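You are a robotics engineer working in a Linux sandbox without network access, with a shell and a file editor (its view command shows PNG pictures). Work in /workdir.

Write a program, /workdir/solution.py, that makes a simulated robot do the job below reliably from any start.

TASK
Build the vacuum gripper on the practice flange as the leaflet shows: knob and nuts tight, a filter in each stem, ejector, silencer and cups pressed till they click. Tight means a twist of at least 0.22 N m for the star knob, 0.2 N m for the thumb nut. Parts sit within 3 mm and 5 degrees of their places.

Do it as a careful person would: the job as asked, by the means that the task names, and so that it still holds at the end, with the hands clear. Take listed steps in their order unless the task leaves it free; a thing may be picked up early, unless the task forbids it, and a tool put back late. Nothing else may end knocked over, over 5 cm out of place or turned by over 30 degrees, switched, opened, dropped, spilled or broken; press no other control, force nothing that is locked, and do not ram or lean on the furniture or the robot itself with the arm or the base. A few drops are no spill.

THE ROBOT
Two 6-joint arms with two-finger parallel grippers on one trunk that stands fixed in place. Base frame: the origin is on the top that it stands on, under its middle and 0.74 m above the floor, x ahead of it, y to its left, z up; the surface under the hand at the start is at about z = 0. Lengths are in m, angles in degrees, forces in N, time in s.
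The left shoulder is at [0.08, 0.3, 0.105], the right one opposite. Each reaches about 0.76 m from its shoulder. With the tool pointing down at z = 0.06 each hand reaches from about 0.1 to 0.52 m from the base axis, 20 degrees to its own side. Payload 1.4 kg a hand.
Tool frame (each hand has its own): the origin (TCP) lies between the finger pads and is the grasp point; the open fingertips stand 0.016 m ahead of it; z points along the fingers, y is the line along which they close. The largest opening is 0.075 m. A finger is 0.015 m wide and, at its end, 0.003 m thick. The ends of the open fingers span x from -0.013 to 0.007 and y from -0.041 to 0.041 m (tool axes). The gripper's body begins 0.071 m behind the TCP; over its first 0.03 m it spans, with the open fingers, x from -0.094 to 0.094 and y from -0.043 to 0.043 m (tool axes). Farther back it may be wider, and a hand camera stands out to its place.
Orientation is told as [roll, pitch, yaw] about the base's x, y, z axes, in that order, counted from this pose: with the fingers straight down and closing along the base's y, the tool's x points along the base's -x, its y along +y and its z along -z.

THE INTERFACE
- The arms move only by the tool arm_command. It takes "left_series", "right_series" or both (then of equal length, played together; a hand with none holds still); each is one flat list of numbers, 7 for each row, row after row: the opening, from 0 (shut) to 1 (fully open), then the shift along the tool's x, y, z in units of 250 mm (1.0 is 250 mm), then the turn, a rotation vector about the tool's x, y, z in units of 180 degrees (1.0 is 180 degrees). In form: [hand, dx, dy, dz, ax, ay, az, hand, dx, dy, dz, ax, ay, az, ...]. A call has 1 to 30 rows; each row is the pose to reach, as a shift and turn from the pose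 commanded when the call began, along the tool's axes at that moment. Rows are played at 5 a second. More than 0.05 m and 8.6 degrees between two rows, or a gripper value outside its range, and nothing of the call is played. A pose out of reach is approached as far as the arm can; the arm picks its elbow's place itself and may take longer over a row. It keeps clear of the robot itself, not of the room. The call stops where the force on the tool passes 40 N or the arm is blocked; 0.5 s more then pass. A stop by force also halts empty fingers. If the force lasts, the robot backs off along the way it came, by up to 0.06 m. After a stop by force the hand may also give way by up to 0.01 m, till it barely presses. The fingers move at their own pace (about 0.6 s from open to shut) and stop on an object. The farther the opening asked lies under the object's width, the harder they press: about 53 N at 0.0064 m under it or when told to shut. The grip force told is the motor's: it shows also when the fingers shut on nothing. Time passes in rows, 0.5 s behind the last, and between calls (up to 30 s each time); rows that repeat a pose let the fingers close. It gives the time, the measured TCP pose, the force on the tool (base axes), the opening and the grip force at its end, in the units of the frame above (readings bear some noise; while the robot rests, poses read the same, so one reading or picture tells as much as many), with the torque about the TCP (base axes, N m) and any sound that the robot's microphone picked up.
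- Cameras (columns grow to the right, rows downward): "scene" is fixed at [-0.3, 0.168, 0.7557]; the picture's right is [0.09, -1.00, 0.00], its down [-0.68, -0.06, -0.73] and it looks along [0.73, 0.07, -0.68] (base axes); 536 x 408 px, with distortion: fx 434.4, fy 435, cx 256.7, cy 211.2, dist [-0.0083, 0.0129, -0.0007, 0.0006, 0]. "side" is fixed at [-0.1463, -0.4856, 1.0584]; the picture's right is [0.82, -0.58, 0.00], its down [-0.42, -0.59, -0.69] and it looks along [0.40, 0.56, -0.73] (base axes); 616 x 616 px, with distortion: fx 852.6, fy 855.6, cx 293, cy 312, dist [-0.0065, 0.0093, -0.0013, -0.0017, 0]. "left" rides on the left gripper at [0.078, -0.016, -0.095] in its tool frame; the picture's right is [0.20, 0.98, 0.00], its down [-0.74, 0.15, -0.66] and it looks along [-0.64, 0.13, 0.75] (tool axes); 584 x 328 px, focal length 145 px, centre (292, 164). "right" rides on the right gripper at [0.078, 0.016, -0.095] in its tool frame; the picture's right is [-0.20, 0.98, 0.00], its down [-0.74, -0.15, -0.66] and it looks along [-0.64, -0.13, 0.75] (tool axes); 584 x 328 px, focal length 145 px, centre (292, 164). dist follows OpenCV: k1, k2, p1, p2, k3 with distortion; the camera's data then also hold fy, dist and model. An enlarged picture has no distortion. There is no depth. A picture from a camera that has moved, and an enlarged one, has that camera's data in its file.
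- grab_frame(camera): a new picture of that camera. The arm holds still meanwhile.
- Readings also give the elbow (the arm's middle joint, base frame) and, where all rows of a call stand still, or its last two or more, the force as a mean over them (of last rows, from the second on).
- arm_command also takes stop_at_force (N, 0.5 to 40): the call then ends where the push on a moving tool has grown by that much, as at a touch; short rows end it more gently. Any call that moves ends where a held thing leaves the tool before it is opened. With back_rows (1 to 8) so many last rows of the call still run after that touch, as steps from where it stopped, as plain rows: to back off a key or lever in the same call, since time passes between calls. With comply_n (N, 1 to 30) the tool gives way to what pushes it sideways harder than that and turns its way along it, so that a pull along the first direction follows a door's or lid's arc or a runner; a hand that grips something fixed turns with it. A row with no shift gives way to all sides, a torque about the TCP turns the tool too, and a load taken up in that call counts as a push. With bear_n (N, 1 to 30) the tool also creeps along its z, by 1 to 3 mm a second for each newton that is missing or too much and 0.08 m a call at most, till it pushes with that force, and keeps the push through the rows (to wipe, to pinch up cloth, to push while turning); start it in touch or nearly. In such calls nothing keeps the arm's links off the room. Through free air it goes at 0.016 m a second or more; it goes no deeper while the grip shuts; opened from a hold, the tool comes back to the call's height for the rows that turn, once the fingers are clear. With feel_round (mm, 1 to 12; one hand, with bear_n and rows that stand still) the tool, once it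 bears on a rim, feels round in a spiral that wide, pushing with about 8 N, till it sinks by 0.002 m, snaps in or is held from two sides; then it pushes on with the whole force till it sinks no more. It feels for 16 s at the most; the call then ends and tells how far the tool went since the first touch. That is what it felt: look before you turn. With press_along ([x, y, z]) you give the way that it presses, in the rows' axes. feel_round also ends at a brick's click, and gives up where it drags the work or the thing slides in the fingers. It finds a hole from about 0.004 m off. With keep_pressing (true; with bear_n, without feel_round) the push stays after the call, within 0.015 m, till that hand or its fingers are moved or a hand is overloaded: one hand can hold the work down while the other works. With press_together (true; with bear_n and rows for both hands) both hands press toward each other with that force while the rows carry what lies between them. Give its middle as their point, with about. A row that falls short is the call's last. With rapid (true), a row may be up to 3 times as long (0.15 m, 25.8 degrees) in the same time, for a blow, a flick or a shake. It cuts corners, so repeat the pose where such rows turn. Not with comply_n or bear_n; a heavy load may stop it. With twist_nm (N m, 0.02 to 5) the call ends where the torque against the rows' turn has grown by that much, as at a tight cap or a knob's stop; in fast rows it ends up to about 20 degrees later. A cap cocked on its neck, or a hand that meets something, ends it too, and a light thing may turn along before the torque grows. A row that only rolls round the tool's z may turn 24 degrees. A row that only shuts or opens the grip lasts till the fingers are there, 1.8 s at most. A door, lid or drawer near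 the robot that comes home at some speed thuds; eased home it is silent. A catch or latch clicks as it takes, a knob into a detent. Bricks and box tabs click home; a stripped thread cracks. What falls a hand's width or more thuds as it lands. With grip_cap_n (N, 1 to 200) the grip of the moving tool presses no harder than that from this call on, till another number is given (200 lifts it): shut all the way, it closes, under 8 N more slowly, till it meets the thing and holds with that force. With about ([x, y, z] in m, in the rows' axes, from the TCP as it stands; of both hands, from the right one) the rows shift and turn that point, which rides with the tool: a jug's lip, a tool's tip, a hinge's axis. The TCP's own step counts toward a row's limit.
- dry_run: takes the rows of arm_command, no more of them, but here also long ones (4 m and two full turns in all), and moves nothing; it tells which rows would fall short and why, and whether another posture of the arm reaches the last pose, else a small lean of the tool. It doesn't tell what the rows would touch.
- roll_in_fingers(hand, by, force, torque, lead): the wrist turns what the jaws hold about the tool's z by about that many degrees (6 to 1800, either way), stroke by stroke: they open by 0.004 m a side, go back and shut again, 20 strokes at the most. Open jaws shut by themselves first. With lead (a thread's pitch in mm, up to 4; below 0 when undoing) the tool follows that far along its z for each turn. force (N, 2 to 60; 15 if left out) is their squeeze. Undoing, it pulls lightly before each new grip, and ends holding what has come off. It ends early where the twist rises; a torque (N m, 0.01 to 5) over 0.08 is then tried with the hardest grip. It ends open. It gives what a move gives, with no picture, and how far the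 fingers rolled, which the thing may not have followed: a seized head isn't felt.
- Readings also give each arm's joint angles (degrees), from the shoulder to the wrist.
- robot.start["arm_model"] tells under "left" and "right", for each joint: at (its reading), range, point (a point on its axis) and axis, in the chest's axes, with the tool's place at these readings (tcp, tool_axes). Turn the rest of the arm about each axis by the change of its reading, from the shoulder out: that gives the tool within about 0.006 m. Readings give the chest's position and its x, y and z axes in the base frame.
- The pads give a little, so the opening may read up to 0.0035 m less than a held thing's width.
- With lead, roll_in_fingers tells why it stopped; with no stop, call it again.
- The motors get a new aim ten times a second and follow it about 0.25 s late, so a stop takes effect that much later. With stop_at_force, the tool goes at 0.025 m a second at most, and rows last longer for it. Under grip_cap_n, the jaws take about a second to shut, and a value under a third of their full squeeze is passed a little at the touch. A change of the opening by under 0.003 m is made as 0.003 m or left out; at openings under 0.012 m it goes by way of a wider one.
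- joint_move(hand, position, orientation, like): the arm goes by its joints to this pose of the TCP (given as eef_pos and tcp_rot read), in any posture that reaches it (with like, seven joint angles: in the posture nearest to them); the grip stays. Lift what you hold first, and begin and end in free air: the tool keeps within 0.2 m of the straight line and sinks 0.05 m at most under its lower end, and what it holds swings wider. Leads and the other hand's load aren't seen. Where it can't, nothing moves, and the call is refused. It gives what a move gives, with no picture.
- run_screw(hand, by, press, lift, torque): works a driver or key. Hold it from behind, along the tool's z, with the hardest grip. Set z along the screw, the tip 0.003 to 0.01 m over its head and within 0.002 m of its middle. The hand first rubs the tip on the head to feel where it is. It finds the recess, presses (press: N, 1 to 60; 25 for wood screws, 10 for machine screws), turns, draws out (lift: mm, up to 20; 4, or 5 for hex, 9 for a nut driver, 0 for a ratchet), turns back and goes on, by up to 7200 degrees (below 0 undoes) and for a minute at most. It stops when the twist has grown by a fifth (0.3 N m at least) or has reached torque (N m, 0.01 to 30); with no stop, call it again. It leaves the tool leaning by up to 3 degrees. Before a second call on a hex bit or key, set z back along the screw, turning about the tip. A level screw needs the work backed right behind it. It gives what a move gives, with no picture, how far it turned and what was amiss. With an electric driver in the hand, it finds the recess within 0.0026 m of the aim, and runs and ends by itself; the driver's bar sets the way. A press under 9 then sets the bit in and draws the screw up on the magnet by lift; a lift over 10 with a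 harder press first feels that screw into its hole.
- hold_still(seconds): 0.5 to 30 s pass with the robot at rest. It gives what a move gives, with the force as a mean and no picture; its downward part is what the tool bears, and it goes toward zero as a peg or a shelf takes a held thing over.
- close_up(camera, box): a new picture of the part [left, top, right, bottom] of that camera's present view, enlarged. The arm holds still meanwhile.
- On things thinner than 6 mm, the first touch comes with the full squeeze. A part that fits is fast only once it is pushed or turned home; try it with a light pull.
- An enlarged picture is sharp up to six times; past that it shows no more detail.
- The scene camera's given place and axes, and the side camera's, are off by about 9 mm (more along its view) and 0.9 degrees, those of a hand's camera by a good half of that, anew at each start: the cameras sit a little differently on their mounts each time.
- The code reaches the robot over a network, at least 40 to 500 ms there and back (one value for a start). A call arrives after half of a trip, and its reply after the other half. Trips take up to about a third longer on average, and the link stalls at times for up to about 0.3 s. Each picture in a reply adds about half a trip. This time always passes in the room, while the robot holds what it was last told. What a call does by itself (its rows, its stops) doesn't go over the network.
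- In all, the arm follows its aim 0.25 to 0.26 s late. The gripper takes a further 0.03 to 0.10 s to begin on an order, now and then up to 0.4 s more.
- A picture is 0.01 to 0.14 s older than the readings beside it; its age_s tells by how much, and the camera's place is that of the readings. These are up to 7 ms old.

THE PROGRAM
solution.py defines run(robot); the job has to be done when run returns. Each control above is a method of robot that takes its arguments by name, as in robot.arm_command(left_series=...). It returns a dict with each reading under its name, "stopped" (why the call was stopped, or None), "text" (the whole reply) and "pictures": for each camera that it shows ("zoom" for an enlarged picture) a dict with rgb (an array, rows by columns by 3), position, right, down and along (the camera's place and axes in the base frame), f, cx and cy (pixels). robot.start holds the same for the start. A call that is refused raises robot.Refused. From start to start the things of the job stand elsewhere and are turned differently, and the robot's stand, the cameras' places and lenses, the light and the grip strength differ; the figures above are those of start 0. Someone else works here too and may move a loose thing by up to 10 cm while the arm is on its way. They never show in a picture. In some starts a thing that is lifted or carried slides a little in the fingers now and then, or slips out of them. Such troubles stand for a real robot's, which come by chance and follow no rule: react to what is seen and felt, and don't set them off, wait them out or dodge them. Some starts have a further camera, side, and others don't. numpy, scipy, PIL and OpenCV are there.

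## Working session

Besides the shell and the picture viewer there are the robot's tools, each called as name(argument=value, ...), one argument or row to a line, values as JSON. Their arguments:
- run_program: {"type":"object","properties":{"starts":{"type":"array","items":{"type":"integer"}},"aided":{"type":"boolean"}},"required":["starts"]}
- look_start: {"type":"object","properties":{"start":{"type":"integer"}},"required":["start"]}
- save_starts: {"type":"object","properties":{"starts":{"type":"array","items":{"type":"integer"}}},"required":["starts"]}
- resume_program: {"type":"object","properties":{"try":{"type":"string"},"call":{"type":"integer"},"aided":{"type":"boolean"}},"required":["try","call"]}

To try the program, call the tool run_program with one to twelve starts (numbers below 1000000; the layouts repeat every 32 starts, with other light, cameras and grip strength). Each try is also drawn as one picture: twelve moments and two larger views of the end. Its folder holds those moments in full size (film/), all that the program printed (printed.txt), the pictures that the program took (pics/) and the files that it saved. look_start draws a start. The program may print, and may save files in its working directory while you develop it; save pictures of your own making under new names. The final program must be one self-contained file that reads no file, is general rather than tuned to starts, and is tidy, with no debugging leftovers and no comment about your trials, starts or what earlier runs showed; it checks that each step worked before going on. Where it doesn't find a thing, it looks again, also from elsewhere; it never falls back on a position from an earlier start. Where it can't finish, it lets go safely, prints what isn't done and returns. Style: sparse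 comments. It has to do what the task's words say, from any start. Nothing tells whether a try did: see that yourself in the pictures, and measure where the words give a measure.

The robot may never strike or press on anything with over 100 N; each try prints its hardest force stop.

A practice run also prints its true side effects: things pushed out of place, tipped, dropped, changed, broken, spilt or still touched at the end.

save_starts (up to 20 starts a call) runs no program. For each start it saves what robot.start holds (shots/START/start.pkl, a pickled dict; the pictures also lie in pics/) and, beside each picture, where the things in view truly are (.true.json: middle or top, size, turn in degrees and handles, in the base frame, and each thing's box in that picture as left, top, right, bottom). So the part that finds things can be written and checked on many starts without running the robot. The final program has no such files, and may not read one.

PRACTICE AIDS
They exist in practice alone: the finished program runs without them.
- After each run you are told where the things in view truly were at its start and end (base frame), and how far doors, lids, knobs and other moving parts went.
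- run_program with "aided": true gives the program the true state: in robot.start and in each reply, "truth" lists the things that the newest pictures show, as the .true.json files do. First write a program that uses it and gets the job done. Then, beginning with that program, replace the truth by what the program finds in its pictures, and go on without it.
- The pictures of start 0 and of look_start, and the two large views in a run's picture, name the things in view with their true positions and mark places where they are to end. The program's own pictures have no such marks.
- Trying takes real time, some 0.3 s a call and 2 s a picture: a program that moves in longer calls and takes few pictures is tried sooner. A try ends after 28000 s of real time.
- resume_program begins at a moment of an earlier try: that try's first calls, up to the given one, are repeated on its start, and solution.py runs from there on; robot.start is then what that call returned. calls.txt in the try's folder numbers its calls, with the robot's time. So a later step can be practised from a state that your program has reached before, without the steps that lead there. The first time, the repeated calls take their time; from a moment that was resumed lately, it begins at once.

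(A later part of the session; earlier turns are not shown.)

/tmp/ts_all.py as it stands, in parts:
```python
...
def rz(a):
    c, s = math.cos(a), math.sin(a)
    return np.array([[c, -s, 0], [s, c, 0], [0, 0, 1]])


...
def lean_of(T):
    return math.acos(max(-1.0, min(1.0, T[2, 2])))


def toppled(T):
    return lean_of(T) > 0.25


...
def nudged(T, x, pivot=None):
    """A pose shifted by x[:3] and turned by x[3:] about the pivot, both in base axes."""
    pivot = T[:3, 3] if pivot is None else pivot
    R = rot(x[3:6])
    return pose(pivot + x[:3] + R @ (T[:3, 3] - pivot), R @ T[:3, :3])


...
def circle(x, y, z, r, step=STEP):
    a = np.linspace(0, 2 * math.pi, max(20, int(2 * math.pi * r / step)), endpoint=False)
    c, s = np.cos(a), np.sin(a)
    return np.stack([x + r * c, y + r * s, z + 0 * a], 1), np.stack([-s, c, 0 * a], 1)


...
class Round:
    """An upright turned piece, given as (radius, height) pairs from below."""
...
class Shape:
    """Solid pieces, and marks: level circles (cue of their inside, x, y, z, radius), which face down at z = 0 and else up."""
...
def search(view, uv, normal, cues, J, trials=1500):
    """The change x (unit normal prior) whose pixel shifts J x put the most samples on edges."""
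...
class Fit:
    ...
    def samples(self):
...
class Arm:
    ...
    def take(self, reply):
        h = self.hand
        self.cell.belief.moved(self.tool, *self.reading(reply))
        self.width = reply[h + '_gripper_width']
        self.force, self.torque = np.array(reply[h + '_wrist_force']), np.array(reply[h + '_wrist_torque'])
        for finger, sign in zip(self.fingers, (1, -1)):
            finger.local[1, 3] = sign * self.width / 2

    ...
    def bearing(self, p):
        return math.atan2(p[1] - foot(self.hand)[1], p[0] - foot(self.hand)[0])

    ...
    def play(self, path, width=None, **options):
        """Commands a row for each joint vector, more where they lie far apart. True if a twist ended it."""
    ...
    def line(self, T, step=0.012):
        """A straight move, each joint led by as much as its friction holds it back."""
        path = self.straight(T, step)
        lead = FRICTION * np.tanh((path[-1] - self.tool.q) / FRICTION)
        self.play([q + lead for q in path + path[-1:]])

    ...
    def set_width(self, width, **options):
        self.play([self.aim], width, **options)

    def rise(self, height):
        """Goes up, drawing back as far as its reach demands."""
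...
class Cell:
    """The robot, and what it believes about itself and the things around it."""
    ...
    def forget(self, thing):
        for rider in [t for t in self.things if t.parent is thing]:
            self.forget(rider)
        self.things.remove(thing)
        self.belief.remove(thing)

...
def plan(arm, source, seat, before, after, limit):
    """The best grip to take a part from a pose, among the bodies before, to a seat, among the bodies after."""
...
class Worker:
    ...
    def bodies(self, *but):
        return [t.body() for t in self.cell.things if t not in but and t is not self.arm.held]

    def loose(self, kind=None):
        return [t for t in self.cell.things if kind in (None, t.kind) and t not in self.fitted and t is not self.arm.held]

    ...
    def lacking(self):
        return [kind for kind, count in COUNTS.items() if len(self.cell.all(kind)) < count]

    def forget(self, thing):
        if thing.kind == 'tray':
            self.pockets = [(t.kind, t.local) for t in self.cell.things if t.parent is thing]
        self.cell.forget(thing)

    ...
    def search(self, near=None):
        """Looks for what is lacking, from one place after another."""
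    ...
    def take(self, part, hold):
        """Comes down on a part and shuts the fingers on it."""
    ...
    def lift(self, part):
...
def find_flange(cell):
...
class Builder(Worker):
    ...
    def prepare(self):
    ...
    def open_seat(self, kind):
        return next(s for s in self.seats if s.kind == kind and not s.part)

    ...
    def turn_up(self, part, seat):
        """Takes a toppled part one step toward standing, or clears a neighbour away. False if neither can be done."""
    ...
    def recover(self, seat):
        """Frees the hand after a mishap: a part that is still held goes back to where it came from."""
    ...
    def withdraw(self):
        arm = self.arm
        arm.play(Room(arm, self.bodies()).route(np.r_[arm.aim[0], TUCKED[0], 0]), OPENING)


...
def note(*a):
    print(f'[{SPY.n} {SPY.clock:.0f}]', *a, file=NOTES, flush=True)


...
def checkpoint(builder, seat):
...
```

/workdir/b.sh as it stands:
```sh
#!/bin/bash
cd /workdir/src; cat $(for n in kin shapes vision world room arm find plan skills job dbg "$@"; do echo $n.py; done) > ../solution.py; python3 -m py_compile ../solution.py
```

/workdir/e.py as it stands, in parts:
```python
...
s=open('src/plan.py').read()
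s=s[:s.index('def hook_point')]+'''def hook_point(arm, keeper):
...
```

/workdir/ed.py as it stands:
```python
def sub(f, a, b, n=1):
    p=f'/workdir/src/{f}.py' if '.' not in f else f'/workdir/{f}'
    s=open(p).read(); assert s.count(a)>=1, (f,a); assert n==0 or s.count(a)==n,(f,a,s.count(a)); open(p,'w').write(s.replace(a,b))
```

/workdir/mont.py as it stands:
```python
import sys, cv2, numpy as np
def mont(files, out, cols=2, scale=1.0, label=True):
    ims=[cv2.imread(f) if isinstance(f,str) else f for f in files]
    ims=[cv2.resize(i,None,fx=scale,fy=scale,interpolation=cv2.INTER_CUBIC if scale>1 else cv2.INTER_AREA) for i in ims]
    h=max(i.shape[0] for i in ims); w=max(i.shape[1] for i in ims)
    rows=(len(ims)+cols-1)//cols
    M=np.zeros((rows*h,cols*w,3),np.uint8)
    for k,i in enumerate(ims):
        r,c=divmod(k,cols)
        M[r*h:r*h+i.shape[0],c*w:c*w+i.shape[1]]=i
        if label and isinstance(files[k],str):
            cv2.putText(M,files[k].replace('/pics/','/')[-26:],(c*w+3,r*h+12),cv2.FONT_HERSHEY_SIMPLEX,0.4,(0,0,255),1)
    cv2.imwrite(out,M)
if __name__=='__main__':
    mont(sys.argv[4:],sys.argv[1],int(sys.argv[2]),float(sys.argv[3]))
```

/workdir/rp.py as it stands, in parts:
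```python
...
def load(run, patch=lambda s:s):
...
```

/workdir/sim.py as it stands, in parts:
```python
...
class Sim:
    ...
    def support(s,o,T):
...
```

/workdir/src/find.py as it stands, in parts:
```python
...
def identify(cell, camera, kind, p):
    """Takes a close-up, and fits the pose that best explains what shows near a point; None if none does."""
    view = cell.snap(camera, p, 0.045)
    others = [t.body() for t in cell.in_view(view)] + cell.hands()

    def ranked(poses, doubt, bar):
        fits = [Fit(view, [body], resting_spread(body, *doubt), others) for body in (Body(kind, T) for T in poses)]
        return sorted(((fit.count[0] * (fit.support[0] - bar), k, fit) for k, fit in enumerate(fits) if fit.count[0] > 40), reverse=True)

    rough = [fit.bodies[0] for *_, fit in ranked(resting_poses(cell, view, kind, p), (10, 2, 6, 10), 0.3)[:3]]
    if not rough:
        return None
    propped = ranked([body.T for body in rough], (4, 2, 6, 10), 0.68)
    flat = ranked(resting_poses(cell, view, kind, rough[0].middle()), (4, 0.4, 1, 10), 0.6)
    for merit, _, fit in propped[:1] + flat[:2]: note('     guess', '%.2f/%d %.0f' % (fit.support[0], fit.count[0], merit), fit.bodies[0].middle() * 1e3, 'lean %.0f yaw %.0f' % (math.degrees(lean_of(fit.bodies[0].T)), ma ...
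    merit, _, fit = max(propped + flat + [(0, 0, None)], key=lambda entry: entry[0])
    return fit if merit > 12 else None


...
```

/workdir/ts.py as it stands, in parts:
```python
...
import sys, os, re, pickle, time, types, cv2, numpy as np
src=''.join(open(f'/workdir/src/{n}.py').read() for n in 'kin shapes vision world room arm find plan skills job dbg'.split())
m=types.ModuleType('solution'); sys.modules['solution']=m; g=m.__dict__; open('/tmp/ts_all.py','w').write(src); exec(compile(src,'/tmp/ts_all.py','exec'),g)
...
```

View /workdir/v/a.png

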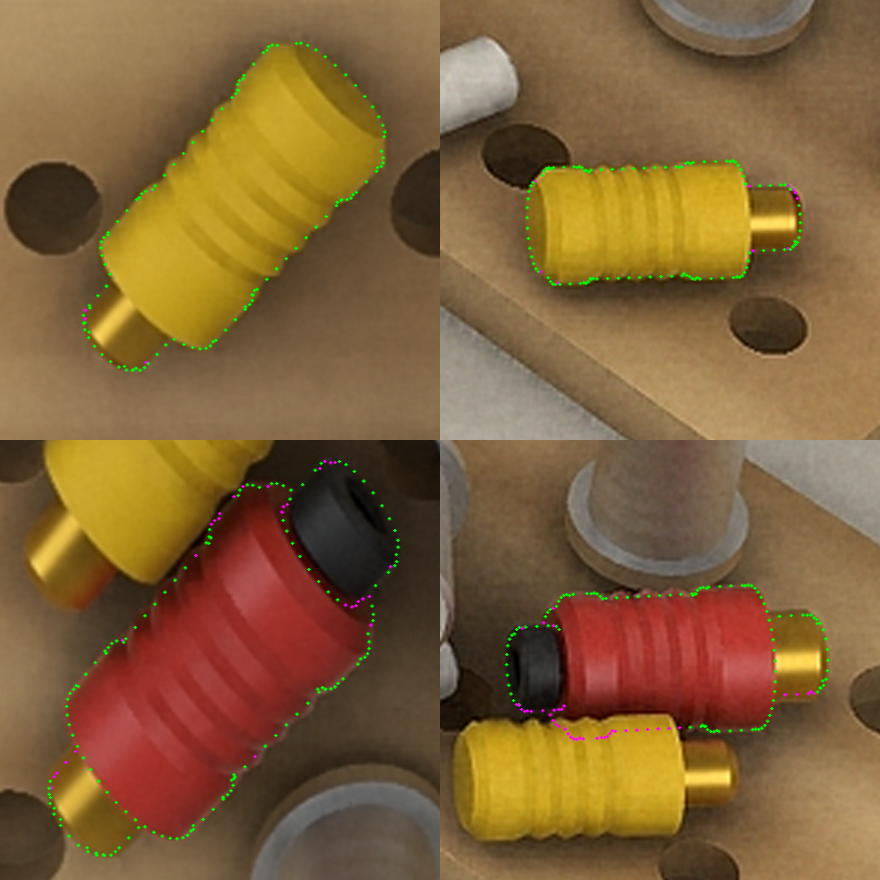

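```bash
cd /workdir && python3 - <<'E'
from ed import sub
sub('shapes',"""    'silencer': Shape([Round('yellow', [(4.3, -10), (5, -9.2), (5, 0)]), Round('yellow', [(9, 0), (9, 29.8), (7, 32)])]),
    'ejector': Shape([Round('yellow', [(5.3, -10), (6, -9.2), (6, 0)]), Round('red', [(11, 0), (11, 29.3), (9, 31.5)]),
                      Round('dark', [(6.4, 31.5), (6.4, 36.8), (5.4, 37.8)])]),""",
"""    'silencer': Shape([Round('yellow', [(4.3, -9), (5, -8.2), (5, 0)]),
                       Round('yellow', [(9, 0), (9, 8), (8.4, 9), (8.4, 22), (9, 23), (9, 29.3), (7, 31.5)])]),
    'ejector': Shape([Round('yellow', [(5.3, -9.4), (6, -8.6), (6, 0)]),
                      Round('red', [(11, 0), (11, 8), (10.4, 9), (10.4, 22), (11, 23), (11, 29), (9, 31.2)]),
                      Round('dark', [(6.4, 31.2), (6.4, 36.4), (5.4, 37.4)])]),""")
E
cat > src/d.py <<'E'


def main(robot):
    cell = Cell(robot); b = Builder(cell, find_flange(cell)); b.prepare(); arm = b.arm
    key = int(abs(robot.start['left_eef_pos'][0]) * 1e4)
    rng = np.random.default_rng(key)
    kinds = DROPS[key % len(DROPS):] + DROPS[:key % len(DROPS)]
    for kind in kinds[:NDROPS]:
        seat = b.open_seat(kind)
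        checkpoint(b, seat)
        grips = [(plan(arm, t.T, seat, b.bodies(t), b.bodies(t), 0.8), t) for t in b.loose(kind)]
        grips = [g for g in grips if g[0].cost < math.inf]
        if not grips: continue
        grip, part = min(grips, key=lambda g: g[0].cost)
        p = part.p
        try:
            b.take(part, grip.hold); b.lift(part)
            turn = rng.uniform(0.3, 0.6); side = rz(arm.bearing(p) + rng.uniform(-1, 1))[:, 1]
            with contextlib.suppress(Trouble):
                arm.line(nudged(arm.T, np.r_[rng.uniform(-0.02, 0.02, 2), 0.015, -turn * side], part.p))
        except Trouble as t:
            note('TROUBLE', t)
        arm.held = None
        b.forget(part)
        note('DROPPED', kind, p)
        result = 'failed'
        try:
            arm.set_width(0.06); arm.play([arm.aim] * 4); arm.rise(0.03)
            checkpoint(b, seat)
            b.search(arm.tool.p)
        except Trouble as t:
            note('TROUBLE', t)
        found = [round(math.degrees(lean_of(t.T))) for t in cell.things[-1:] if t.kind == kind and not b.lacking()]
        turns = 0
        for _ in range(5):
            try:
                if b.lacking(): b.search()
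                down = [t for t in b.loose() if toppled(t.T)]
                if not down:
                    result = 'lacking ' + str(b.lacking()) if b.lacking() else 'upright'
                    break
                checkpoint(b, seat)
                if not b.turn_up(down[0], b.open_seat(down[0].kind)):
                    result = 'no plan'; break
                turns += 1
            except Trouble as t:
                note('TROUBLE', t); print('  ', t)
                with contextlib.suppress(Trouble): b.recover(seat)
        print(kind, 'found lean', found, 'steps', turns, result, 'call', SPY.n); note('RESULT', kind, result)
        if result != 'upright': break
    b.withdraw()


DROPS, NDROPS = ['stem', 'silencer', 'cup', 'nut', 'filter', 'ejector', 'knob'], 7
E
./b.sh d; python3 ts.py 045_start76 silencer ejector 2>&1 | grep -v "look" | head -30
```

```text
===== 78 silencer []
      -- left
[78 0]    patch silencer [300.  22.  15.] 0.61
[78 0]      guess 0.93/122 30 [299.14  20.05  19.32] lean 88 yaw 100
[78 0]      guess 0.89/118 34 [297.96  20.94  22.24] lean 89 yaw 99
[78 0]      guess 0.88/118 33 [297.94  21.    22.29] lean 89 yaw 100
      -- side
[78 0]    patch silencer [298.  42.  15.] 0.30
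[78 0]      guess 0.52/42 -7 [299.2   23.    21.61] lean 82 yaw -79
[78 0]      guess 0.61/57 1 [282.36  23.16  24.23] lean 0 yaw 0
[78 0]      guess 0.54/46 -3 [298.01  21.15  22.97] lean 90 yaw -79
      -- scene
[78 0]    patch silencer [306.  22.  15.] 0.67
[78 0]      guess 0.93/120 30 [302.73  20.31  18.78] lean 86 yaw 102
[78 0]      guess 0.85/121 30 [299.06  21.01  22.84] lean 90 yaw 100
[78 0]      guess 0.84/120 29 [299.06  21.03  22.85] lean 90 yaw 99
===== 180 ejector []
      -- left
[180 0]    patch ejector [324.   4.  15.] 0.58
[180 0]      guess 0.80/171 21 [319.99   8.08  22.77] lean 91 yaw 100
[180 0]      guess 0.75/169 26 [319.22   8.66  24.43] lean 90 yaw 101
[180 0]      guess 0.74/173 24 [319.17   8.69  24.54] lean 90 yaw 101
      -- side
      -- scene
[180 0]    patch ejector [330.   6.  15.] 0.56
[180 0]      guess 0.70/153 3 [322.64   7.4   22.74] lean 91 yaw 100
[180 0]      guess 0.70/168 17 [320.51   7.91  24.92] lean 90 yaw 101
[180 0]      guess 0.69/156 13 [320.43   7.9   24.94] lean 90 yaw 100
```

run_program(
  starts=[1,8,13],
  aided=true,
)

```text
start 1: the program ran to its end; ended at 415 s after 262 calls; force stops 0; side effects: none; picture: runs/046_start1/film.png
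truly, at the start (base frame, m): gripper frame middle [0.493, 0.444, 0.02], turned -111.0 degrees; cup stem middle [0.477, 0.132, 0.029], turned -118.0 degrees; filter middle [0.432, 0.156, 0.016], turned -118.0 degrees; cup stem middle [0.454, 0.09, 0.029], turned -118.0 degrees; filter middle [0.41, 0.113, 0.016], turned -118.0 degrees; cup stem middle [0.432, 0.047, 0.029], turned -118.0 degrees; filter middle [0.388, 0.071, 0.016], turned -118.0 degrees; cup stem middle [0.41, 0.005, 0.029], turned -118.0 degrees; filter middle [0.365, 0.028, 0.016], turned -118.0 degrees; keeper plate middle [0.67, 0.361, 0.016], turned -24.0 degrees; keeper plate middle [0.736, 0.332, 0.016], turned -24.0 degrees; star knob middle [0.253, 0.221, 0.008], turned -105.0 degrees; suction cup middle [0.342, 0.259, 0.018], turned -165.0 degrees; suction cup middle [0.305, 0.128, 0.018], turned -143.0 degrees; suction cup middle [0.173, 0.166, 0.018], turned -140.0 degrees; suction cup middle [0.249, -0.038, 0.018], turned -175.0 degrees
truly, at the end (base frame, m): gripper frame middle [0.493, 0.444, 0.02], turned -111.0 degrees; cup stem middle [0.477, 0.132, 0.029], turned -118.0 degrees; filter middle [0.432, 0.156, 0.016], turned -118.0 degrees; cup stem middle [0.454, 0.09, 0.029], turned -118.0 degrees; filter middle [0.41, 0.113, 0.016], turned -118.0 degrees; cup stem middle [0.432, 0.047, 0.029], turned -118.0 degrees; filter middle [0.388, 0.071, 0.016], turned -118.0 degrees; cup stem middle [0.41, 0.005, 0.029], turned -118.0 degrees; filter middle [0.365, 0.028, 0.016], turned -118.0 degrees; keeper plate middle [0.67, 0.361, 0.016], turned -24.0 degrees; keeper plate middle [0.736, 0.332, 0.016], turned -24.0 degrees; star knob middle [0.253, 0.221, 0.008], turned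 -105.0 degrees; suction cup middle [0.342, 0.259, 0.018], turned -165.0 degrees; suction cup middle [0.306, 0.128, 0.018], turned -139.0 degrees; suction cup middle [0.173, 0.166, 0.018], turned -140.0 degrees; suction cup middle [0.249, -0.038, 0.018], turned -175.0 degrees
nut found lean [180] steps 1 lacking ['nut'] call 260
calls 261 real 633 cpu 206

start 8: the program ran to its end; ended at 806 s after 917 calls; force stops 0; side effects: none; picture: runs/046_start8/film.png
truly, at the start (base frame, m): gripper frame middle [0.526, 0.474, 0.02], turned -167.0 degrees; cup stem middle [0.44, 0.07, 0.029], turned -126.0 degrees; filter middle [0.399, 0.099, 0.016], turned -126.0 degrees; cup stem middle [0.412, 0.031, 0.029], turned -126.0 degrees; filter middle [0.371, 0.06, 0.016], turned -126.0 degrees; cup stem middle [0.384, -0.008, 0.029], turned -126.0 degrees; filter middle [0.343, 0.021, 0.016], turned -126.0 degrees; cup stem middle [0.356, -0.047, 0.029], turned -126.0 degrees; filter middle [0.315, -0.018, 0.016], turned -126.0 degrees; keeper plate middle [0.698, 0.418, 0.016], turned -41.0 degrees; keeper plate middle [0.752, 0.37, 0.016], turned -41.0 degrees; star knob middle [0.331, 0.239, 0.008], turned -132.0 degrees; suction cup middle [0.498, 0.151, 0.018], turned -140.0 degrees; suction cup middle [0.312, 0.165, 0.018], turned -125.0 degrees; suction cup middle [0.192, 0.142, 0.018], turned -170.0 degrees; suction cup middle [0.215, 0.06, 0.018], turned -105.0 degrees
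truly, at the end (base frame, m): gripper frame middle [0.526, 0.474, 0.02], turned -167.0 degrees; cup stem middle [0.387, 0.062, 0.025], turned 18.0 degrees; filter middle [0.398, 0.103, 0.017], turned -129.0 degrees; cup stem middle [0.412, 0.031, 0.029], turned -126.0 degrees; filter middle [0.369, 0.059, 0.017], turned -123.0 degrees; cup stem middle [0.198, -0.035, 0.025], turned -149.0 degrees; filter middle [0.283, 0.089, 0.012], turned -124.0 degrees; cup stem middle [0.345, 0.407, 0.025], turned -56.0 degrees; filter middle [0.24, 0.006, 0.012], turned -133.0 degrees; keeper plate middle [0.698, 0.418, 0.016], turned -41.0 degrees; keeper plate middle [0.752, 0.37, 0.016], turned -41.0 degrees; star knob middle [0.331, 0.239, 0.008], turned -132.0 degrees; suction cup middle [0.498, 0.151, 0.018], turned -140.0 degrees; suction cup middle [0.312, 0.165, 0.018], turned -125.0 degrees; suction cup middle [0.192, 0.142, 0.018], turned -170.0 degrees; suction cup middle [0.215, 0.06, 0.018], turned -105.0 degrees
   the filter was not where it had been
stem found lean [93] steps 4 failed call 916
calls 917 real 1443 cpu 500

start 13: the simulator could not run this start; take another
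```

```bash
cd /workdir; grep -v "candidate\|route\|   look\|stroke" runs/046_start1/notes.txt | cut -c1-200 | sed -n '15,110p'
```

```text
[27 26] take nut [-0.04 -1.07  1.92] [-0.2 -1.1  1.2]
[28 27] took nut 0.0249 [ 2.4 -0.  20.6] [-160.3  -19.5  133. ]
[31 30] lifted [ 2.   0.2 20.4] [-160.2  -19.7  132.9] [-0.2 -1.  -0.4]
[32 32] DROPPED nut [0.23 0.14 0.  ]
[35 37] ===== nut 8 real 60 cpu 7
[37 38]    patch nut [280. 104.  15.] 0.64
[38 38]      guess 0.97/128 37 [286.68  99.3    8.34] lean 180 yaw 0
[38 38]      guess 0.97/128 47 [286.79  99.23   8.18] lean 180 yaw 0
[38 38]      guess 0.69/123 11 [283.59 101.37  12.23] lean 90 yaw 147
[41 43]      guess 0.80/138 17 [286.55  99.29   8.52] lean 180 yaw 0
[41 43]      guess 0.78/138 24 [286.67  99.22   8.32] lean 180 yaw 0
[41 43]      guess 0.54/134 -7 [284.04 100.81   6.92] lean 0 yaw 0
[41 43] found stray nut [286.5  99.3  16.5] [ 180.    0. -180.]
[41 43] ===== nut 8 real 74 cpu 11
[41 43] turn nut [286.5  99.3  16.5] [ 180.    0. -180.] -> [256.9 415.8  14.1] [ -98.   -41.3 -146.2] lean 180 -> 96 tool [283.1  95.6  15.8] [-180.    46.  -131.5] [257.5 414.8  19. ] [180.  -38.  -
[46 83] take nut [0.74 0.08 0.42] [-0.2  0.5  0.4]
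[47 84] took nut 0.0241 [-4.2 -0.   2.6] [38.  28.6 58.5]
[50 87]    loosened nut 0.74 -> 0.70
[50 87] lifted [-3.9  0.1  2.5] [37.9 28.6 58.5] [-0.4 -1.  -0.5]
[52 94]    loosened nut 0.71 -> 0.69
[53 98]   at [1.1 0.7 3. ] [0.9 0.8 0.1] [-1.2  0.3  2.6]
[58 106]    patch nut [262. 404.  15.] 0.52
[59 106]      guess 0.78/92 9 [262.29 404.67  14.01] lean 91 yaw -62
[59 106]      guess 0.80/92 19 [262.99 405.1   12.86] lean 91 yaw -62
[59 106]      guess 0.49/95 -10 [265.47 399.62  12.79] lean 90 yaw 118
[62 110]      guess 0.73/88 4 [262.66 404.84  13.33] lean 90 yaw -62
[62 110]      guess 0.69/89 8 [262.81 405.3   12.71] lean 93 yaw -60
[62 110]      guess 0.45/93 -14 [265.81 399.71  12.66] lean 90 yaw 118
[63 110]    patch nut [262. 402.  15.] 0.51
[64 110]      guess 0.87/110 21 [263.08 404.57  13.39] lean 90 yaw -62
[64 110]      guess 0.87/111 30 [263.67 404.66  12.62] lean 90 yaw -62
[64 110]      guess 0.47/120 -16 [262.46 402.98  12.61] lean 91 yaw -19
[67 116]      guess 0.69/89 0 [262.54 404.83  13.64] lean 90 yaw -62
[67 116]      guess 0.71/87 10 [262.82 405.45  12.66] lean 93 yaw -60
[67 116]      guess 0.49/94 -10 [265.8  399.84  12.68] lean 90 yaw 119
[70 120]    patch nut [262. 404.  15.] 0.51
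[71 120]      guess 0.85/87 15 [262.68 404.39  15.73] lean 91 yaw -62
[71 120]      guess 0.77/88 15 [263.1  405.13  12.79] lean 90 yaw -62
[71 120]      guess 0.48/88 -11 [265.93 399.83  12.71] lean 90 yaw 118
[74 124]      guess 0.73/75 4 [261.74 404.18  15.51] lean 89 yaw -62
[74 124]      guess 0.57/90 -3 [262.69 405.44  12.62] lean 92 yaw -61
[74 124]      guess 0.43/93 -16 [266.1  400.37  12.77] lean 89 yaw 119
[75 124]    patch nut [262. 402.  15.] 0.52
[76 124]      guess 0.88/110 22 [262.99 404.62  13.46] lean 90 yaw -62
[76 124]      guess 0.85/109 28 [263.65 404.73  12.62] lean 90 yaw -62
[76 124]      guess 0.47/117 -15 [262.48 402.96  12.62] lean 91 yaw -18
[79 131]      guess 0.68/87 -0 [262.76 405.11  14.09] lean 90 yaw -62
[79 131]      guess 0.60/89 -0 [262.82 405.52  12.62] lean 92 yaw -60
[79 131]      guess 0.46/96 -14 [266.35 400.44  12.71] lean 89 yaw 119
[82 136]    patch nut [262. 404.  15.] 0.59
[83 136]      guess 0.96/111 32 [263.22 404.13  13.79] lean 90 yaw -62
[83 136]      guess 0.95/111 39 [263.53 404.75  12.93] lean 90 yaw -62
[83 136]      guess 0.66/114 7 [263.81 405.16  12.68] lean 90 yaw -64
[86 141]      guess 0.70/88 2 [262.77 405.26  13.78] lean 91 yaw -61
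[86 141]      guess 0.59/91 -1 [262.73 405.44  12.68] lean 91 yaw -61
[86 141]      guess 0.44/90 -14 [265.63 399.98  12.7 ] lean 90 yaw 119
[87 141]    patch nut [262. 402.  15.] 0.52
[88 141]      guess 0.87/110 21 [263.09 404.67  13.37] lean 90 yaw -62
[88 141]      guess 0.86/109 29 [263.68 404.77  12.62] lean 90 yaw -62
[88 141]      guess 0.47/120 -16 [262.45 403.05  12.61] lean 91 yaw -19
[91 147]      guess 0.68/93 -0 [262.66 405.19  13.99] lean 90 yaw -62
[91 147]      guess 0.66/73 4 [262.7 405.2  13. ] lean 90 yaw -62
[91 147]      guess 0.46/95 -13 [266.21 400.43  12.76] lean 89 yaw 119
[95 152]    patch nut [262. 402.  15.] 0.52
[96 152]      guess 0.88/110 22 [263.01 404.74  13.4 ] lean 90 yaw -62
[96 152]      guess 0.86/109 29 [263.62 404.85  12.61] lean 90 yaw -62
[96 152]      guess 0.46/120 -17 [262.43 403.13  12.61] lean 91 yaw -19
[99 158]      guess 0.72/80 4 [262.   404.48  14.77] lean 89 yaw -62
[99 158]      guess 0.56/91 -4 [262.67 405.45  12.72] lean 91 yaw -61
[99 158]      guess 0.48/94 -11 [265.61 400.05  12.67] lean 89 yaw 119
[103 164]    patch nut [258. 408.  15.] 0.11
[104 164]      guess 0.58/48 -5 [262.39 401.64  12.62] lean 83 yaw 23
[104 164]      guess 0.87/60 16 [263.54 405.47  12.62] lean 90 yaw -62
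[104 164]      guess 0.86/59 16 [263.55 405.48  12.62] lean 90 yaw -62
[107 170]      guess 0.73/90 5 [263.12 406.01  13.9 ] lean 91 yaw -61
[107 170]      guess 0.71/90 10 [263.08 406.33  12.73] lean 92 yaw -60
[107 170]      guess 0.47/94 -12 [266.05 400.81  12.7 ] lean 89 yaw 119
[111 176]    patch nut [262. 404.  15.] 0.52
[112 176]      guess 0.88/110 22 [263.04 405.44  13.45] lean 90 yaw -62
[112 176]      guess 0.86/109 29 [263.7  405.55  12.62] lean 90 yaw -62
[112 176]      guess 0.46/119 -16 [262.48 403.86  12.61] lean 91 yaw -19
[115 183]      guess 0.74/76 4 [262.37 405.23  14.7 ] lean 89 yaw -62
[115 183]      guess 0.72/89 11 [262.89 406.32  12.77] lean 93 yaw -60
[115 183]      guess 0.46/94 -13 [266.55 401.18  12.71] lean 89 yaw 119
[116 183] no view a place cannot be overlooked
[119 189]    patch nut [262. 404.  15.] 0.52
[120 189]      guess 0.88/110 22 [263.01 405.34  13.56] lean 90 yaw -62
[120 189]      guess 0.88/110 31 [263.74 405.46  12.62] lean 90 yaw -62
[120 189]      guess 0.48/119 -14 [262.5  403.76  12.61] lean 91 yaw -19
[123 195]      guess 0.73/89 4 [262.77 405.75  13.32] lean 91 yaw -61
[123 195]      guess 0.55/91 -5 [263.01 405.96  12.79] lean 91 yaw -61
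[123 195]      guess 0.43/94 -16 [265.81 400.93  12.6 ] lean 88 yaw 120
[127 202]    patch nut [264. 404.  15.] 0.52
[128 202]      guess 0.88/110 22 [263.18 405.34  13.56] lean 90 yaw -62
[128 202]      guess 0.88/109 31 [263.93 405.46  12.62] lean 90 yaw -62
[128 202]      guess 0.45/120 -18 [262.71 403.77  12.61] lean 91 yaw -19
```

```bash
cd /workdir && grep -v "candidate\|route\|   look\|stroke\|guess\|patch" runs/046_start8/notes.txt | cut -c1-260 | sed -n '15,130p'
```

```text
[26 18]    loosened tray 0.62 -> 0.62
[27 19] take stem [0.96 0.03 1.07] [0.  0.8 0. ]
[28 20] took stem 0.0209 [ 7.3  0.  32.4] [158.1   1.3 -86.7]
[31 23]    loosened stem 0.76 -> 0.78
[31 23] lifted [ 7.2  0.2 32. ] [157.9   1.  -86.6] [ 0.4  0.4 -1.3]
[32 25] DROPPED stem [0.44 0.06 0.01]
[35 29] ===== stem 2 real 60 cpu 8
[42 34] found stray stem [396.6  46.3  26.3] [176.2  86.8 -51.6]
[42 34] ===== stem 2 real 72 cpu 11
[42 34] set aside filter [398.4  94.5   4. ] [  -0.    -0.  -125.2] -> [281.4  86.    0. ] [  0.   0. -44.] 0.30
[44 65]    loosened tray 0.72 -> 0.61
[230 177] TROUBLE the filter was not where it had been
[363 270] no view a place cannot be overlooked
[385 285] ===== stem 2 real 658 cpu 183
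[385 285] set aside stem [383.  -12.8  14.2] [  -0.1   -0.  -125.5] -> [195.8 -41.1  10. ] [  0.    0.  -68.3] 0.27
[387 322]    loosened tray 0.00 -> 0.00
[389 323]    loosened tray 0.00 -> 0.00
[390 325] take stem [-1.19  0.73  0.06] [ 1.4 -0.7 -0.9]
[391 326] took stem 0.0206 [ 6.7 -0.  32. ] [164.   -2.4 -98.3]
[394 329]    loosened stem 0.69 -> 0.67
[394 329] lifted [ 7.  -0.1 32.1] [163.6  -2.2 -98.4] [-0.1  1.  -1.1]
[397 336]   at [-1.  -0.   0.1] [ -0.2   0.1 -81.3] [0.2 0.5 5.1]
[530 421] no view a place cannot be overlooked
[553 436] ===== stem 2 real 890 cpu 281
[553 436] set aside filter [341.6  16.3   4.3] [  -0.1   -0.1 -125.5] -> [280.2  86.4  -0. ] [  0.    0.  -44.1] 0.27
[555 473]    loosened tray 0.58 -> 0.73
[558 476] take filter [-0.08  0.18  0.38] [-0.2  1.   0.2]
[559 477] took filter 0.0104 [ 5.6  0.  31.4] [164.3  -2.7 -99.4]
[562 480] lifted [ 6.   0.3 30.9] [163.9  -2.9 -99.3] [-0.4  1.6 -0.3]
[564 482]    loosened filter 0.78 -> 0.75
[565 485]   at [ 0.6 -0.3 -0.2] [ -0.   -0.1 -80.2] [-0.7  0.6  5.8]
[569 489]    loosened filter 0.79 -> 0.82
[733 606] ===== stem 2 real 1141 cpu 380
[733 606] set aside stem [354.2 -51.8  14.2] [  -0.1    0.  -125.5] -> [343.4 404.8  10. ] [ 0.   0.  20.3] 0.27
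[735 642]    loosened tray 0.29 -> 0.29
[737 644]    loosened tray 0.00 -> 0.67
[738 645] take stem [ 0.27 -0.57  0.37] [ 0.7 -0.9  0.5]
[739 646] took stem 0.0206 [ 5.6 -0.  32.3] [ 164.5   -4.  -104. ]
[742 649] lifted [ 5.8 -0.1 32.4] [ 164.4   -3.9 -104.1] [-1.8  1.3 -1.2]
[745 657]   at [-0.4  0.1 -0.2] [ -0.3   0.1 -75.3] [-0.2 -0.4  7.3]
[877 740] no view a place cannot be overlooked
[900 756] ===== stem 2 real 1383 cpu 472
[900 756] set aside filter [313.  -22.7   4.4] [  -0.2   -0.1 -125.5] -> [237.3   1.6   0. ] [  0.    0.  -59.3] 0.27
[902 789]    loosened tray 0.66 -> 0.68
[905 792] take filter [0.22 0.72 0.3 ] [ 0.2 -0.4  0. ]
[906 793] took filter 0.0104 [ 5.8  0.  31.4] [ 164.8   -4.4 -105.8]
[909 796] lifted [ 6.   0.2 30.8] [ 164.7   -4.8 -105.7] [ 0.1 -0.7  0.6]
[911 798]    loosened filter 0.69 -> 0.67
[912 801]   at [-0.6  0.4  0.2] [ -0.1   0.  -73.5] [0.1 0.  6. ]
[916 804]    loosened filter 0.67 -> 0.67
[916 804] RESULT stem failed
```

```bash
cd /workdir && grep -v "route" runs/046_start8/notes.txt | cut -c1-220 | awk -F'[][ ]' '$2>=32 && $2<=75' | head -90; rm -f v/*.png; python3 mont.py v/a.png 2 0.7 runs/046_start8/fits/00{41,43,44,45}_0.jpg 2>&1 | tail -1; ls runs/046_start8/fits | sed -n '12,30p'
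```

```text
[32 25] DROPPED stem [0.44 0.06 0.01]
[35 29] ===== stem 2 real 60 cpu 8
[37 30]    look left flan94/500 fram90/75 keep74/249 cup99/201 keep72/249 tray98/97 stem51/178 stem61/178 stem66/181 filt18/37 filt8/37 filt100/37 filt100/38 sile98/63 ejec94/139 x2 2 
[38 30]    look left flan100/115 cup99/202 tray84/85 stem60/180 stem75/178 stem84/134 filt16/37 filt0/37 filt94/37 x2 3 
[38 30]    patch stem [376.  74.  15.] 0.17
[38 30]    patch stem [520.  58.  15.] 0.11
[38 30]    patch stem [454.  -8.  15.] 0.09
[39 30]      guess 0.75/114 8 [386.48  57.35  25.31] lean 94 yaw 132
[39 30]      guess 0.80/115 23 [386.25  57.58  26.03] lean 95 yaw 132
[39 30]      guess 0.52/108 -9 [388.65  54.82  26.65] lean 95 yaw 132
[41 34]    look left flan93/500 fram91/80 cup98/205 knob100/23 keep74/249 cup100/84 tray100/134 stem58/179 stem75/116 stem65/182 filt13/37 filt8/37 filt100/38 filt100/37 sile99/100 ejec94/145 x2 2 
[42 34]      guess 0.76/171 14 [386.6   57.33  25.22] lean 93 yaw 132
[42 34]      guess 0.73/172 23 [386.33  57.49  25.79] lean 94 yaw 132
[42 34]      guess 0.73/171 21 [386.36  57.47  25.76] lean 94 yaw 132
[42 34]    look left stem74/171 x2 1 
[42 34] found stray stem [396.6  46.3  26.3] [176.2  86.8 -51.6]
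[42 34] ===== stem 2 real 72 cpu 11
[42 34] set aside filter [398.4  94.5   4. ] [  -0.    -0.  -125.2] -> [281.4  86.    0. ] [  0.   0. -44.] 0.30
[44 65]    loosened tray 0.72 -> 0.61
[44 65]    look left cup96/97 tray71/71 stem80/40 stem91/104 filt5/37 filt0/24 stem83/194 x2 7 
[45 65]    look left tray100/16 filt0/37 stem86/144 x2 3 
[46 65]    look left flan90/240 cup98/215 tray86/126 stem80/76 stem73/181 stem76/173 filt8/37 filt4/24 filt100/38 filt100/39 sile94/91 ejec94/142 stem80/195 x2 1 
[48 68]    look left flan94/500 fram92/500 keep74/250 cup92/153 knob100/54 keep71/249 cup100/102 tray99/131 stem47/133 stem66/180 stem66/181 filt13/23 filt100/37 filt100/37 sile97/100 ejec94/139 stem56/174 x2 2 
[49 68]    look left flan99/401 cup100/90 knob96/28 cup100/78 tray98/98 stem68/137 stem73/180 stem79/169 filt0/23 filt94/37 filt94/37 stem86/173 x2 1 
[49 68]    patch filter [398.  96.  15.] 0.45
[49 68]    patch filter [394. 260.  15.] 0.36
[49 68]    patch filter [368.  42.  15.] 0.20
[49 68]    patch filter [378. -56.  15.] 0.12
[50 68]      guess 0.55/69 -9 [394.54  97.48  22.11] lean 65 yaw -144
[50 68]      guess 0.35/65 -16 [394.61  96.    19.98] lean 90 yaw -131
[50 68]      guess 0.33/60 -16 [394.39  96.28  20.03] lean 90 yaw 46
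[51 68]      guess 0.55/66 -9 [378.42 236.27  14.54] lean 84 yaw 138
[52 68]      guess 0.00/51 -35 [366.53  44.3   20.  ] lean 90 yaw -30
[52 68]      guess 0.40/43 -9 [366.05  57.05  19.99] lean 89 yaw 108
[52 68]      guess 0.36/42 -10 [366.36  57.12  20.  ] lean 91 yaw -75
[53 68]      guess 0.02/48 -32 [376.3  -51.42  20.  ] lean 90 yaw -60
[53 68]      guess 0.00/42 -25 [376.3  -51.42  20.  ] lean 90 yaw 30
[53 68]      guess 0.00/61 -37 [376.3  -51.42  20.  ] lean 90 yaw -60
[54 68]    look side flan90/500 fram93/500 keep82/249 cup98/209 knob93/107 keep80/251 cup98/210 cup98/206 cup97/209 nut96/128 nut94/120 tray97/125 stem43/137 stem67/99 stem48/108 filt30/20 filt100/38 filt100/38 sile96/10
[55 68]    look side flan93/372 cup100/122 knob85/98 cup99/130 tray74/99 stem70/137 stem98/99 stem92/79 filt0/20 filt100/38 filt100/38 sile97/49 stem84/201 x2 5 
[55 68]    patch filter [400.  96.  15.] 0.28
[55 68]    patch filter [362.  34.  15.] 0.18
[56 68]      guess 0.91/53 12 [397.86 103.48  23.27] lean 116 yaw -100
[56 68]      guess 0.53/68 -5 [399.43 104.26  19.97] lean 90 yaw -111
[56 68]      guess 0.53/68 -5 [399.43 104.26  19.96] lean 90 yaw 70
[57 68]      guess 0.82/50 7 [343.47  19.32  21.51] lean 80 yaw 84
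[57 68]      guess 0.59/70 -1 [344.64  29.04  25.92] lean 0 yaw 0
[57 68]      guess 0.47/43 -6 [343.37  19.09  19.96] lean 90 yaw -96
[58 68]    look scene flan95/287 fram70/278 cup75/28 knob90/107 keep51/89 cup100/174 cup100/177 cup100/165 nut100/140 nut100/131 tray96/157 stem44/166 stem69/178 stem63/178 filt84/26 filt100/36 filt100/37 sile100/87 ejec
[59 68]    look scene flan100/25 cup100/48 tray97/68 stem81/166 stem88/89 filt9/32 filt96/29 stem76/159 x2 15 
[59 68]    patch filter [404. 106.  15.] 0.25
[59 68]    patch filter [390.  90.  15.] 0.11
[60 68]      guess 0.85/71 12 [396.09  97.83  20.47] lean 101 yaw 56
[60 68]      guess 0.73/66 8 [395.78  97.39  20.03] lean 91 yaw 59
[60 68]      guess 0.68/72 6 [395.82  97.39  19.98] lean 89 yaw -121
[61 68]      guess 0.86/70 12 [395.78  97.62  20.89] lean 80 yaw -124
[61 68]      guess 0.71/69 8 [395.79  97.41  20.02] lean 91 yaw 58
[61 68]      guess 0.69/72 7 [395.83  97.44  19.99] lean 89 yaw -122
[63 77]    look left flan95/500 fram88/345 keep75/249 cup97/75 knob100/63 keep74/249 cup100/108 tray99/129 stem68/72 stem75/181 stem63/183 filt16/25 filt100/38 filt100/39 sile98/97 ejec94/144 stem66/161 x2 2 
[64 77]      guess 0.54/68 -9 [393.36  98.14  21.88] lean 73 yaw -157
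[64 77]      guess 0.44/62 -10 [393.56  97.16  20.02] lean 90 yaw 31
[64 77]      guess 0.40/62 -12 [393.54  97.16  20.03] lean 90 yaw -149
[66 80]    look left flan93/500 fram88/500 cup96/104 knob100/105 cup100/160 cup100/147 tray100/129 stem53/149 stem74/176 stem60/60 filt31/22 filt100/38 filt100/38 sile98/106 ejec91/148 stem53/190 x2 5 
[67 80]    look left flan98/284 knob90/105 cup100/161 cup100/91 tray97/81 stem72/29 stem91/46 filt13/22 filt96/31 filt94/38 sile97/101 ejec100/51 stem84/113 x2 1 
[67 80]    patch filter [398. 100.  15.] 0.50
[67 80]    patch filter [394. 262.  15.] 0.46
[67 80]    patch filter [368.  42.  15.] 0.23
[67 80]    patch filter [422. 184.  15.] 0.11
[68 80]      guess 0.54/70 -10 [392.55  99.05  22.44] lean 77 yaw -161
[68 80]      guess 0.54/70 -4 [393.63  98.13  20.05] lean 89 yaw -154
[68 80]      guess 0.54/71 -5 [393.63  98.13  20.05] lean 91 yaw 26
[69 80]      guess 0.50/66 -12 [376.39 237.26  12.86] lean 87 yaw -47
[69 80]      guess 0.02/57 -33 [376.95 237.61  12.  ] lean 0 yaw 0
[70 80]      guess 0.64/44 -2 [365.79  56.9   21.21] lean 99 yaw -66
[70 80]      guess 0.64/44 2 [366.24  56.88  20.  ] lean 90 yaw 111
[70 80]      guess 0.61/46 0 [366.23  56.87  20.01] lean 89 yaw 112
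[71 80]      guess 0.58/55 -5 [434.3  187.64   4.38] lean 90 yaw -45
[71 80]      guess 0.05/61 -34 [428.   186.22  12.  ] lean 0 yaw 0
[72 80]    look side flan94/500 fram94/500 keep81/249 cup98/209 knob94/107 keep82/251 cup98/211 cup98/206 cup97/209 nut97/128 nut94/120 tray97/122 stem69/151 stem72/173 stem62/72 filt30/20 filt100/38 filt100/15 sile92/75
[73 80]    look side flan97/193 knob87/98 cup100/206 cup98/93 tray81/93 stem71/151 stem85/173 stem93/62 filt0/20 filt100/38 filt100/15 sile96/50 stem88/198 x2 2 
[73 80]    patch filter [398.  96.  15.] 0.27
[73 80]    patch filter [360.  36.  15.] 0.18
[73 80]    patch filter [264. -70.  15.] 0.10
[74 80]      guess 0.53/64 -10 [399.1  104.99  20.6 ] lean 90 yaw 71
[74 80]      guess 0.53/68 -5 [399.11 104.22  20.02] lean 90 yaw -110
[74 80]      guess 0.53/68 -5 [399.24 104.15  20.01] lean 90 yaw 69
[75 80]      guess 0.79/42 4 [343.06  19.52  21.7 ] lean 80 yaw 84
[75 80]      guess 0.59/70 -1 [344.2   29.04  25.92] lean 0 yaw 0
[75 80]      guess 0.00/43 -26 [342.42  14.68  20.  ] lean 90 yaw 30

0017_0.jpg
0018_0.jpg
0019_0.jpg
0020_0.jpg
0021_0.jpg
0022_0.jpg
0024_0.jpg
0026_0.jpg
0031_0.jpg
0037_0.jpg
0038_0.jpg
0041_0.jpg
0042_0.jpg
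0044_0.jpg
0045_0.jpg
0046_0.jpg
0048_0.jpg
0049_0.jpg
0054_0.jpg
```

```bash
cd /workdir && rm -f v/*.png; python3 mont.py v/a.png 2 0.7 runs/046_start8/fits/00{44,45,46,55}_0.jpg 2>&1 | tail -1
```

```text
(no output)
```

View /workdir/v/a.png

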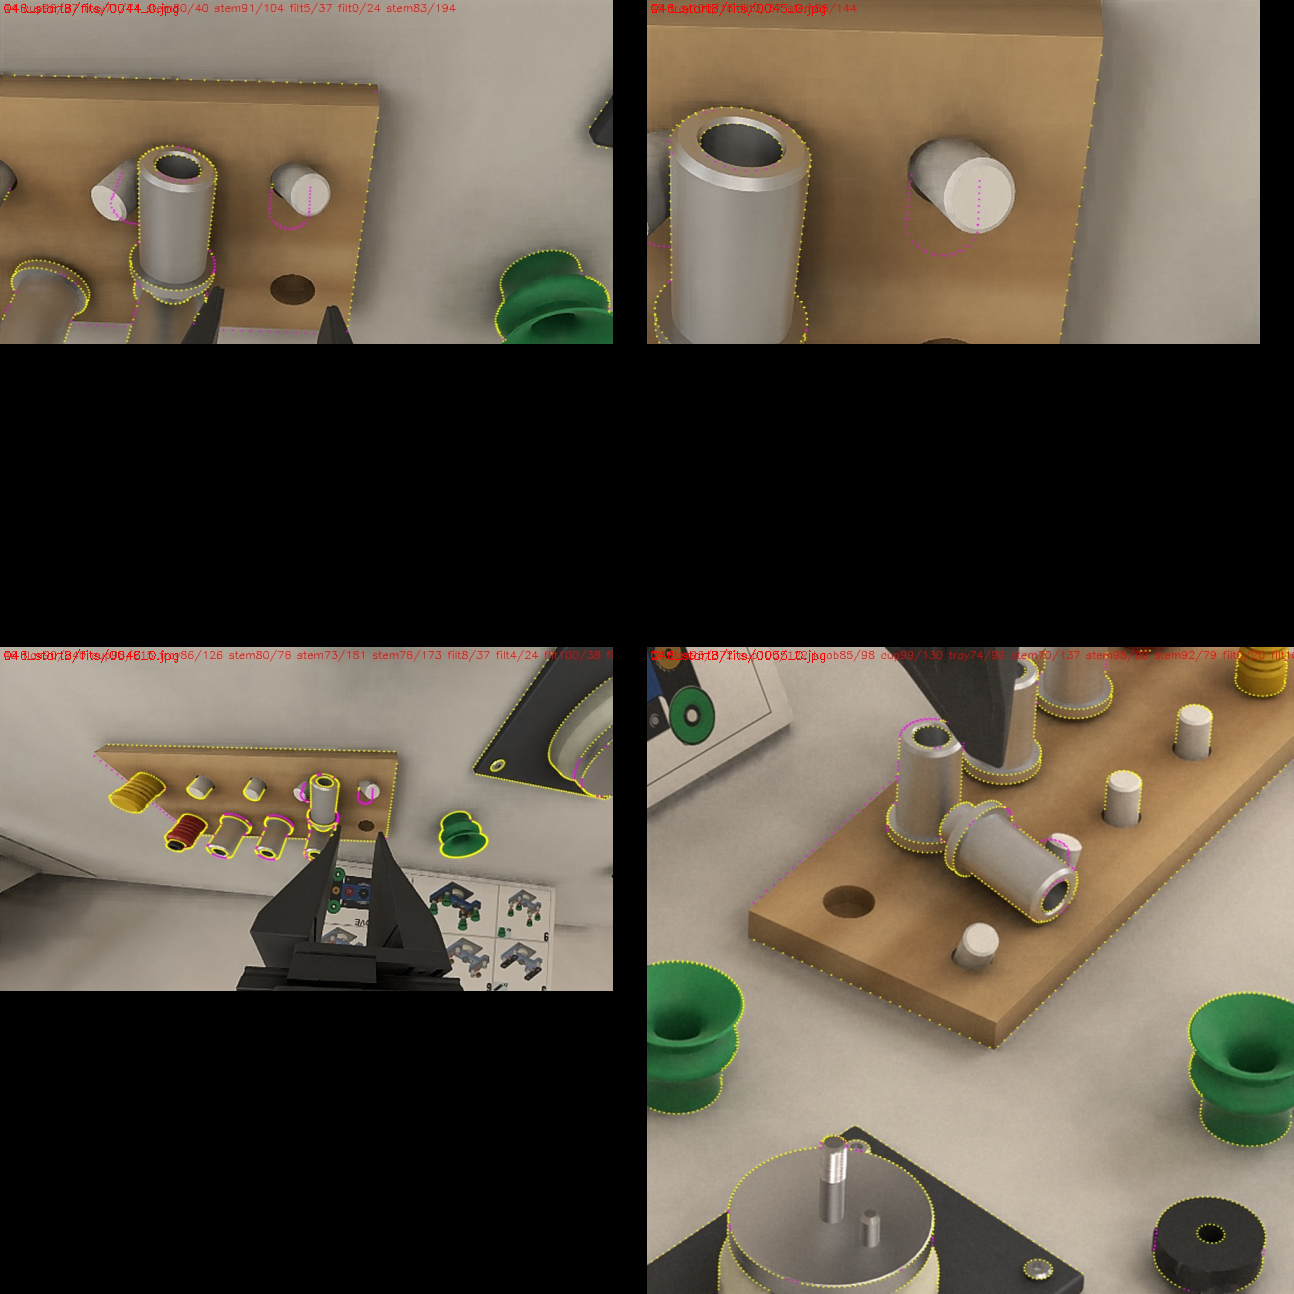

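```bash
cd /workdir && cat > idv.py <<'E'
"""idv.py run kind calls... : replays to each close-up and draws identify's best fits"""
import sys,os,pickle,types,cv2,numpy as np
src=''.join(open(f'/workdir/src/{n}.py').read() for n in 'kin shapes vision world room arm find plan skills job dbg'.split())
import rp
run,calls=sys.argv[1],[int(a) for a in sys.argv[2:]]
ims=[]
g,LOG,cks=rp.load(run,lambda s:s.replace("    merit, _, fit = max(propped + flat","    HOOK_(view, propped, flat)\n    merit, _, fit = max(propped + flat"))
def hook(v,propped,flat):
    if g['SPY'].n in calls:
        for m,_,f in propped[:1]+flat[:1]:
            im=v.rgb[:,:,::-1].copy(); uv=f.samples()[0]; k=300/max(np.ptp(uv,axis=0)); im=cv2.resize(im,None,fx=k,fy=k,interpolation=cv2.INTER_CUBIC)
            for u,ok in zip(uv,f.found): cv2.circle(im,tuple(int(x) for x in ((u+.5)*k-.5)*16),20,(0,255,0) if ok else (255,0,255),-1,cv2.LINE_AA,4)
            c=((uv.min(0)+uv.max(0))/2*k).astype(int); im=np.pad(im,((200,200),(200,200),(0,0)))[c[1]:c[1]+400,c[0]:c[0]+400].copy()
            cv2.putText(im,f'{g["SPY"].n} {f.support[0]:.2f}/{f.count[0]}',(2,14),0,0.5,(0,0,255),1); ims.append(im)
        if g['SPY'].n==max(calls): raise rp.End
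g['HOOK_']=hook
ck=max(c for c in cks if c<min(calls)); b=g['restore'](run,ck)
try:
    down=[t for t in b.loose() if g['toppled'](t.T)]
    if down: b.turn_up(down[0],b.open_seat(down[0].kind))
    b.search(b.arm.tool.p)
except rp.End: pass
while len(ims)%4: ims.append(0*ims[0])
cv2.imwrite('/workdir/v/a.png',np.vstack([np.hstack(ims[i:i+4]) for i in range(0,len(ims),4)]))
E
rm -f v/*.png; time python3 idv.py 046_start1 62 74
```

```text
real	1m14.307s
user	1m17.808s
sys	0m0.480s
```

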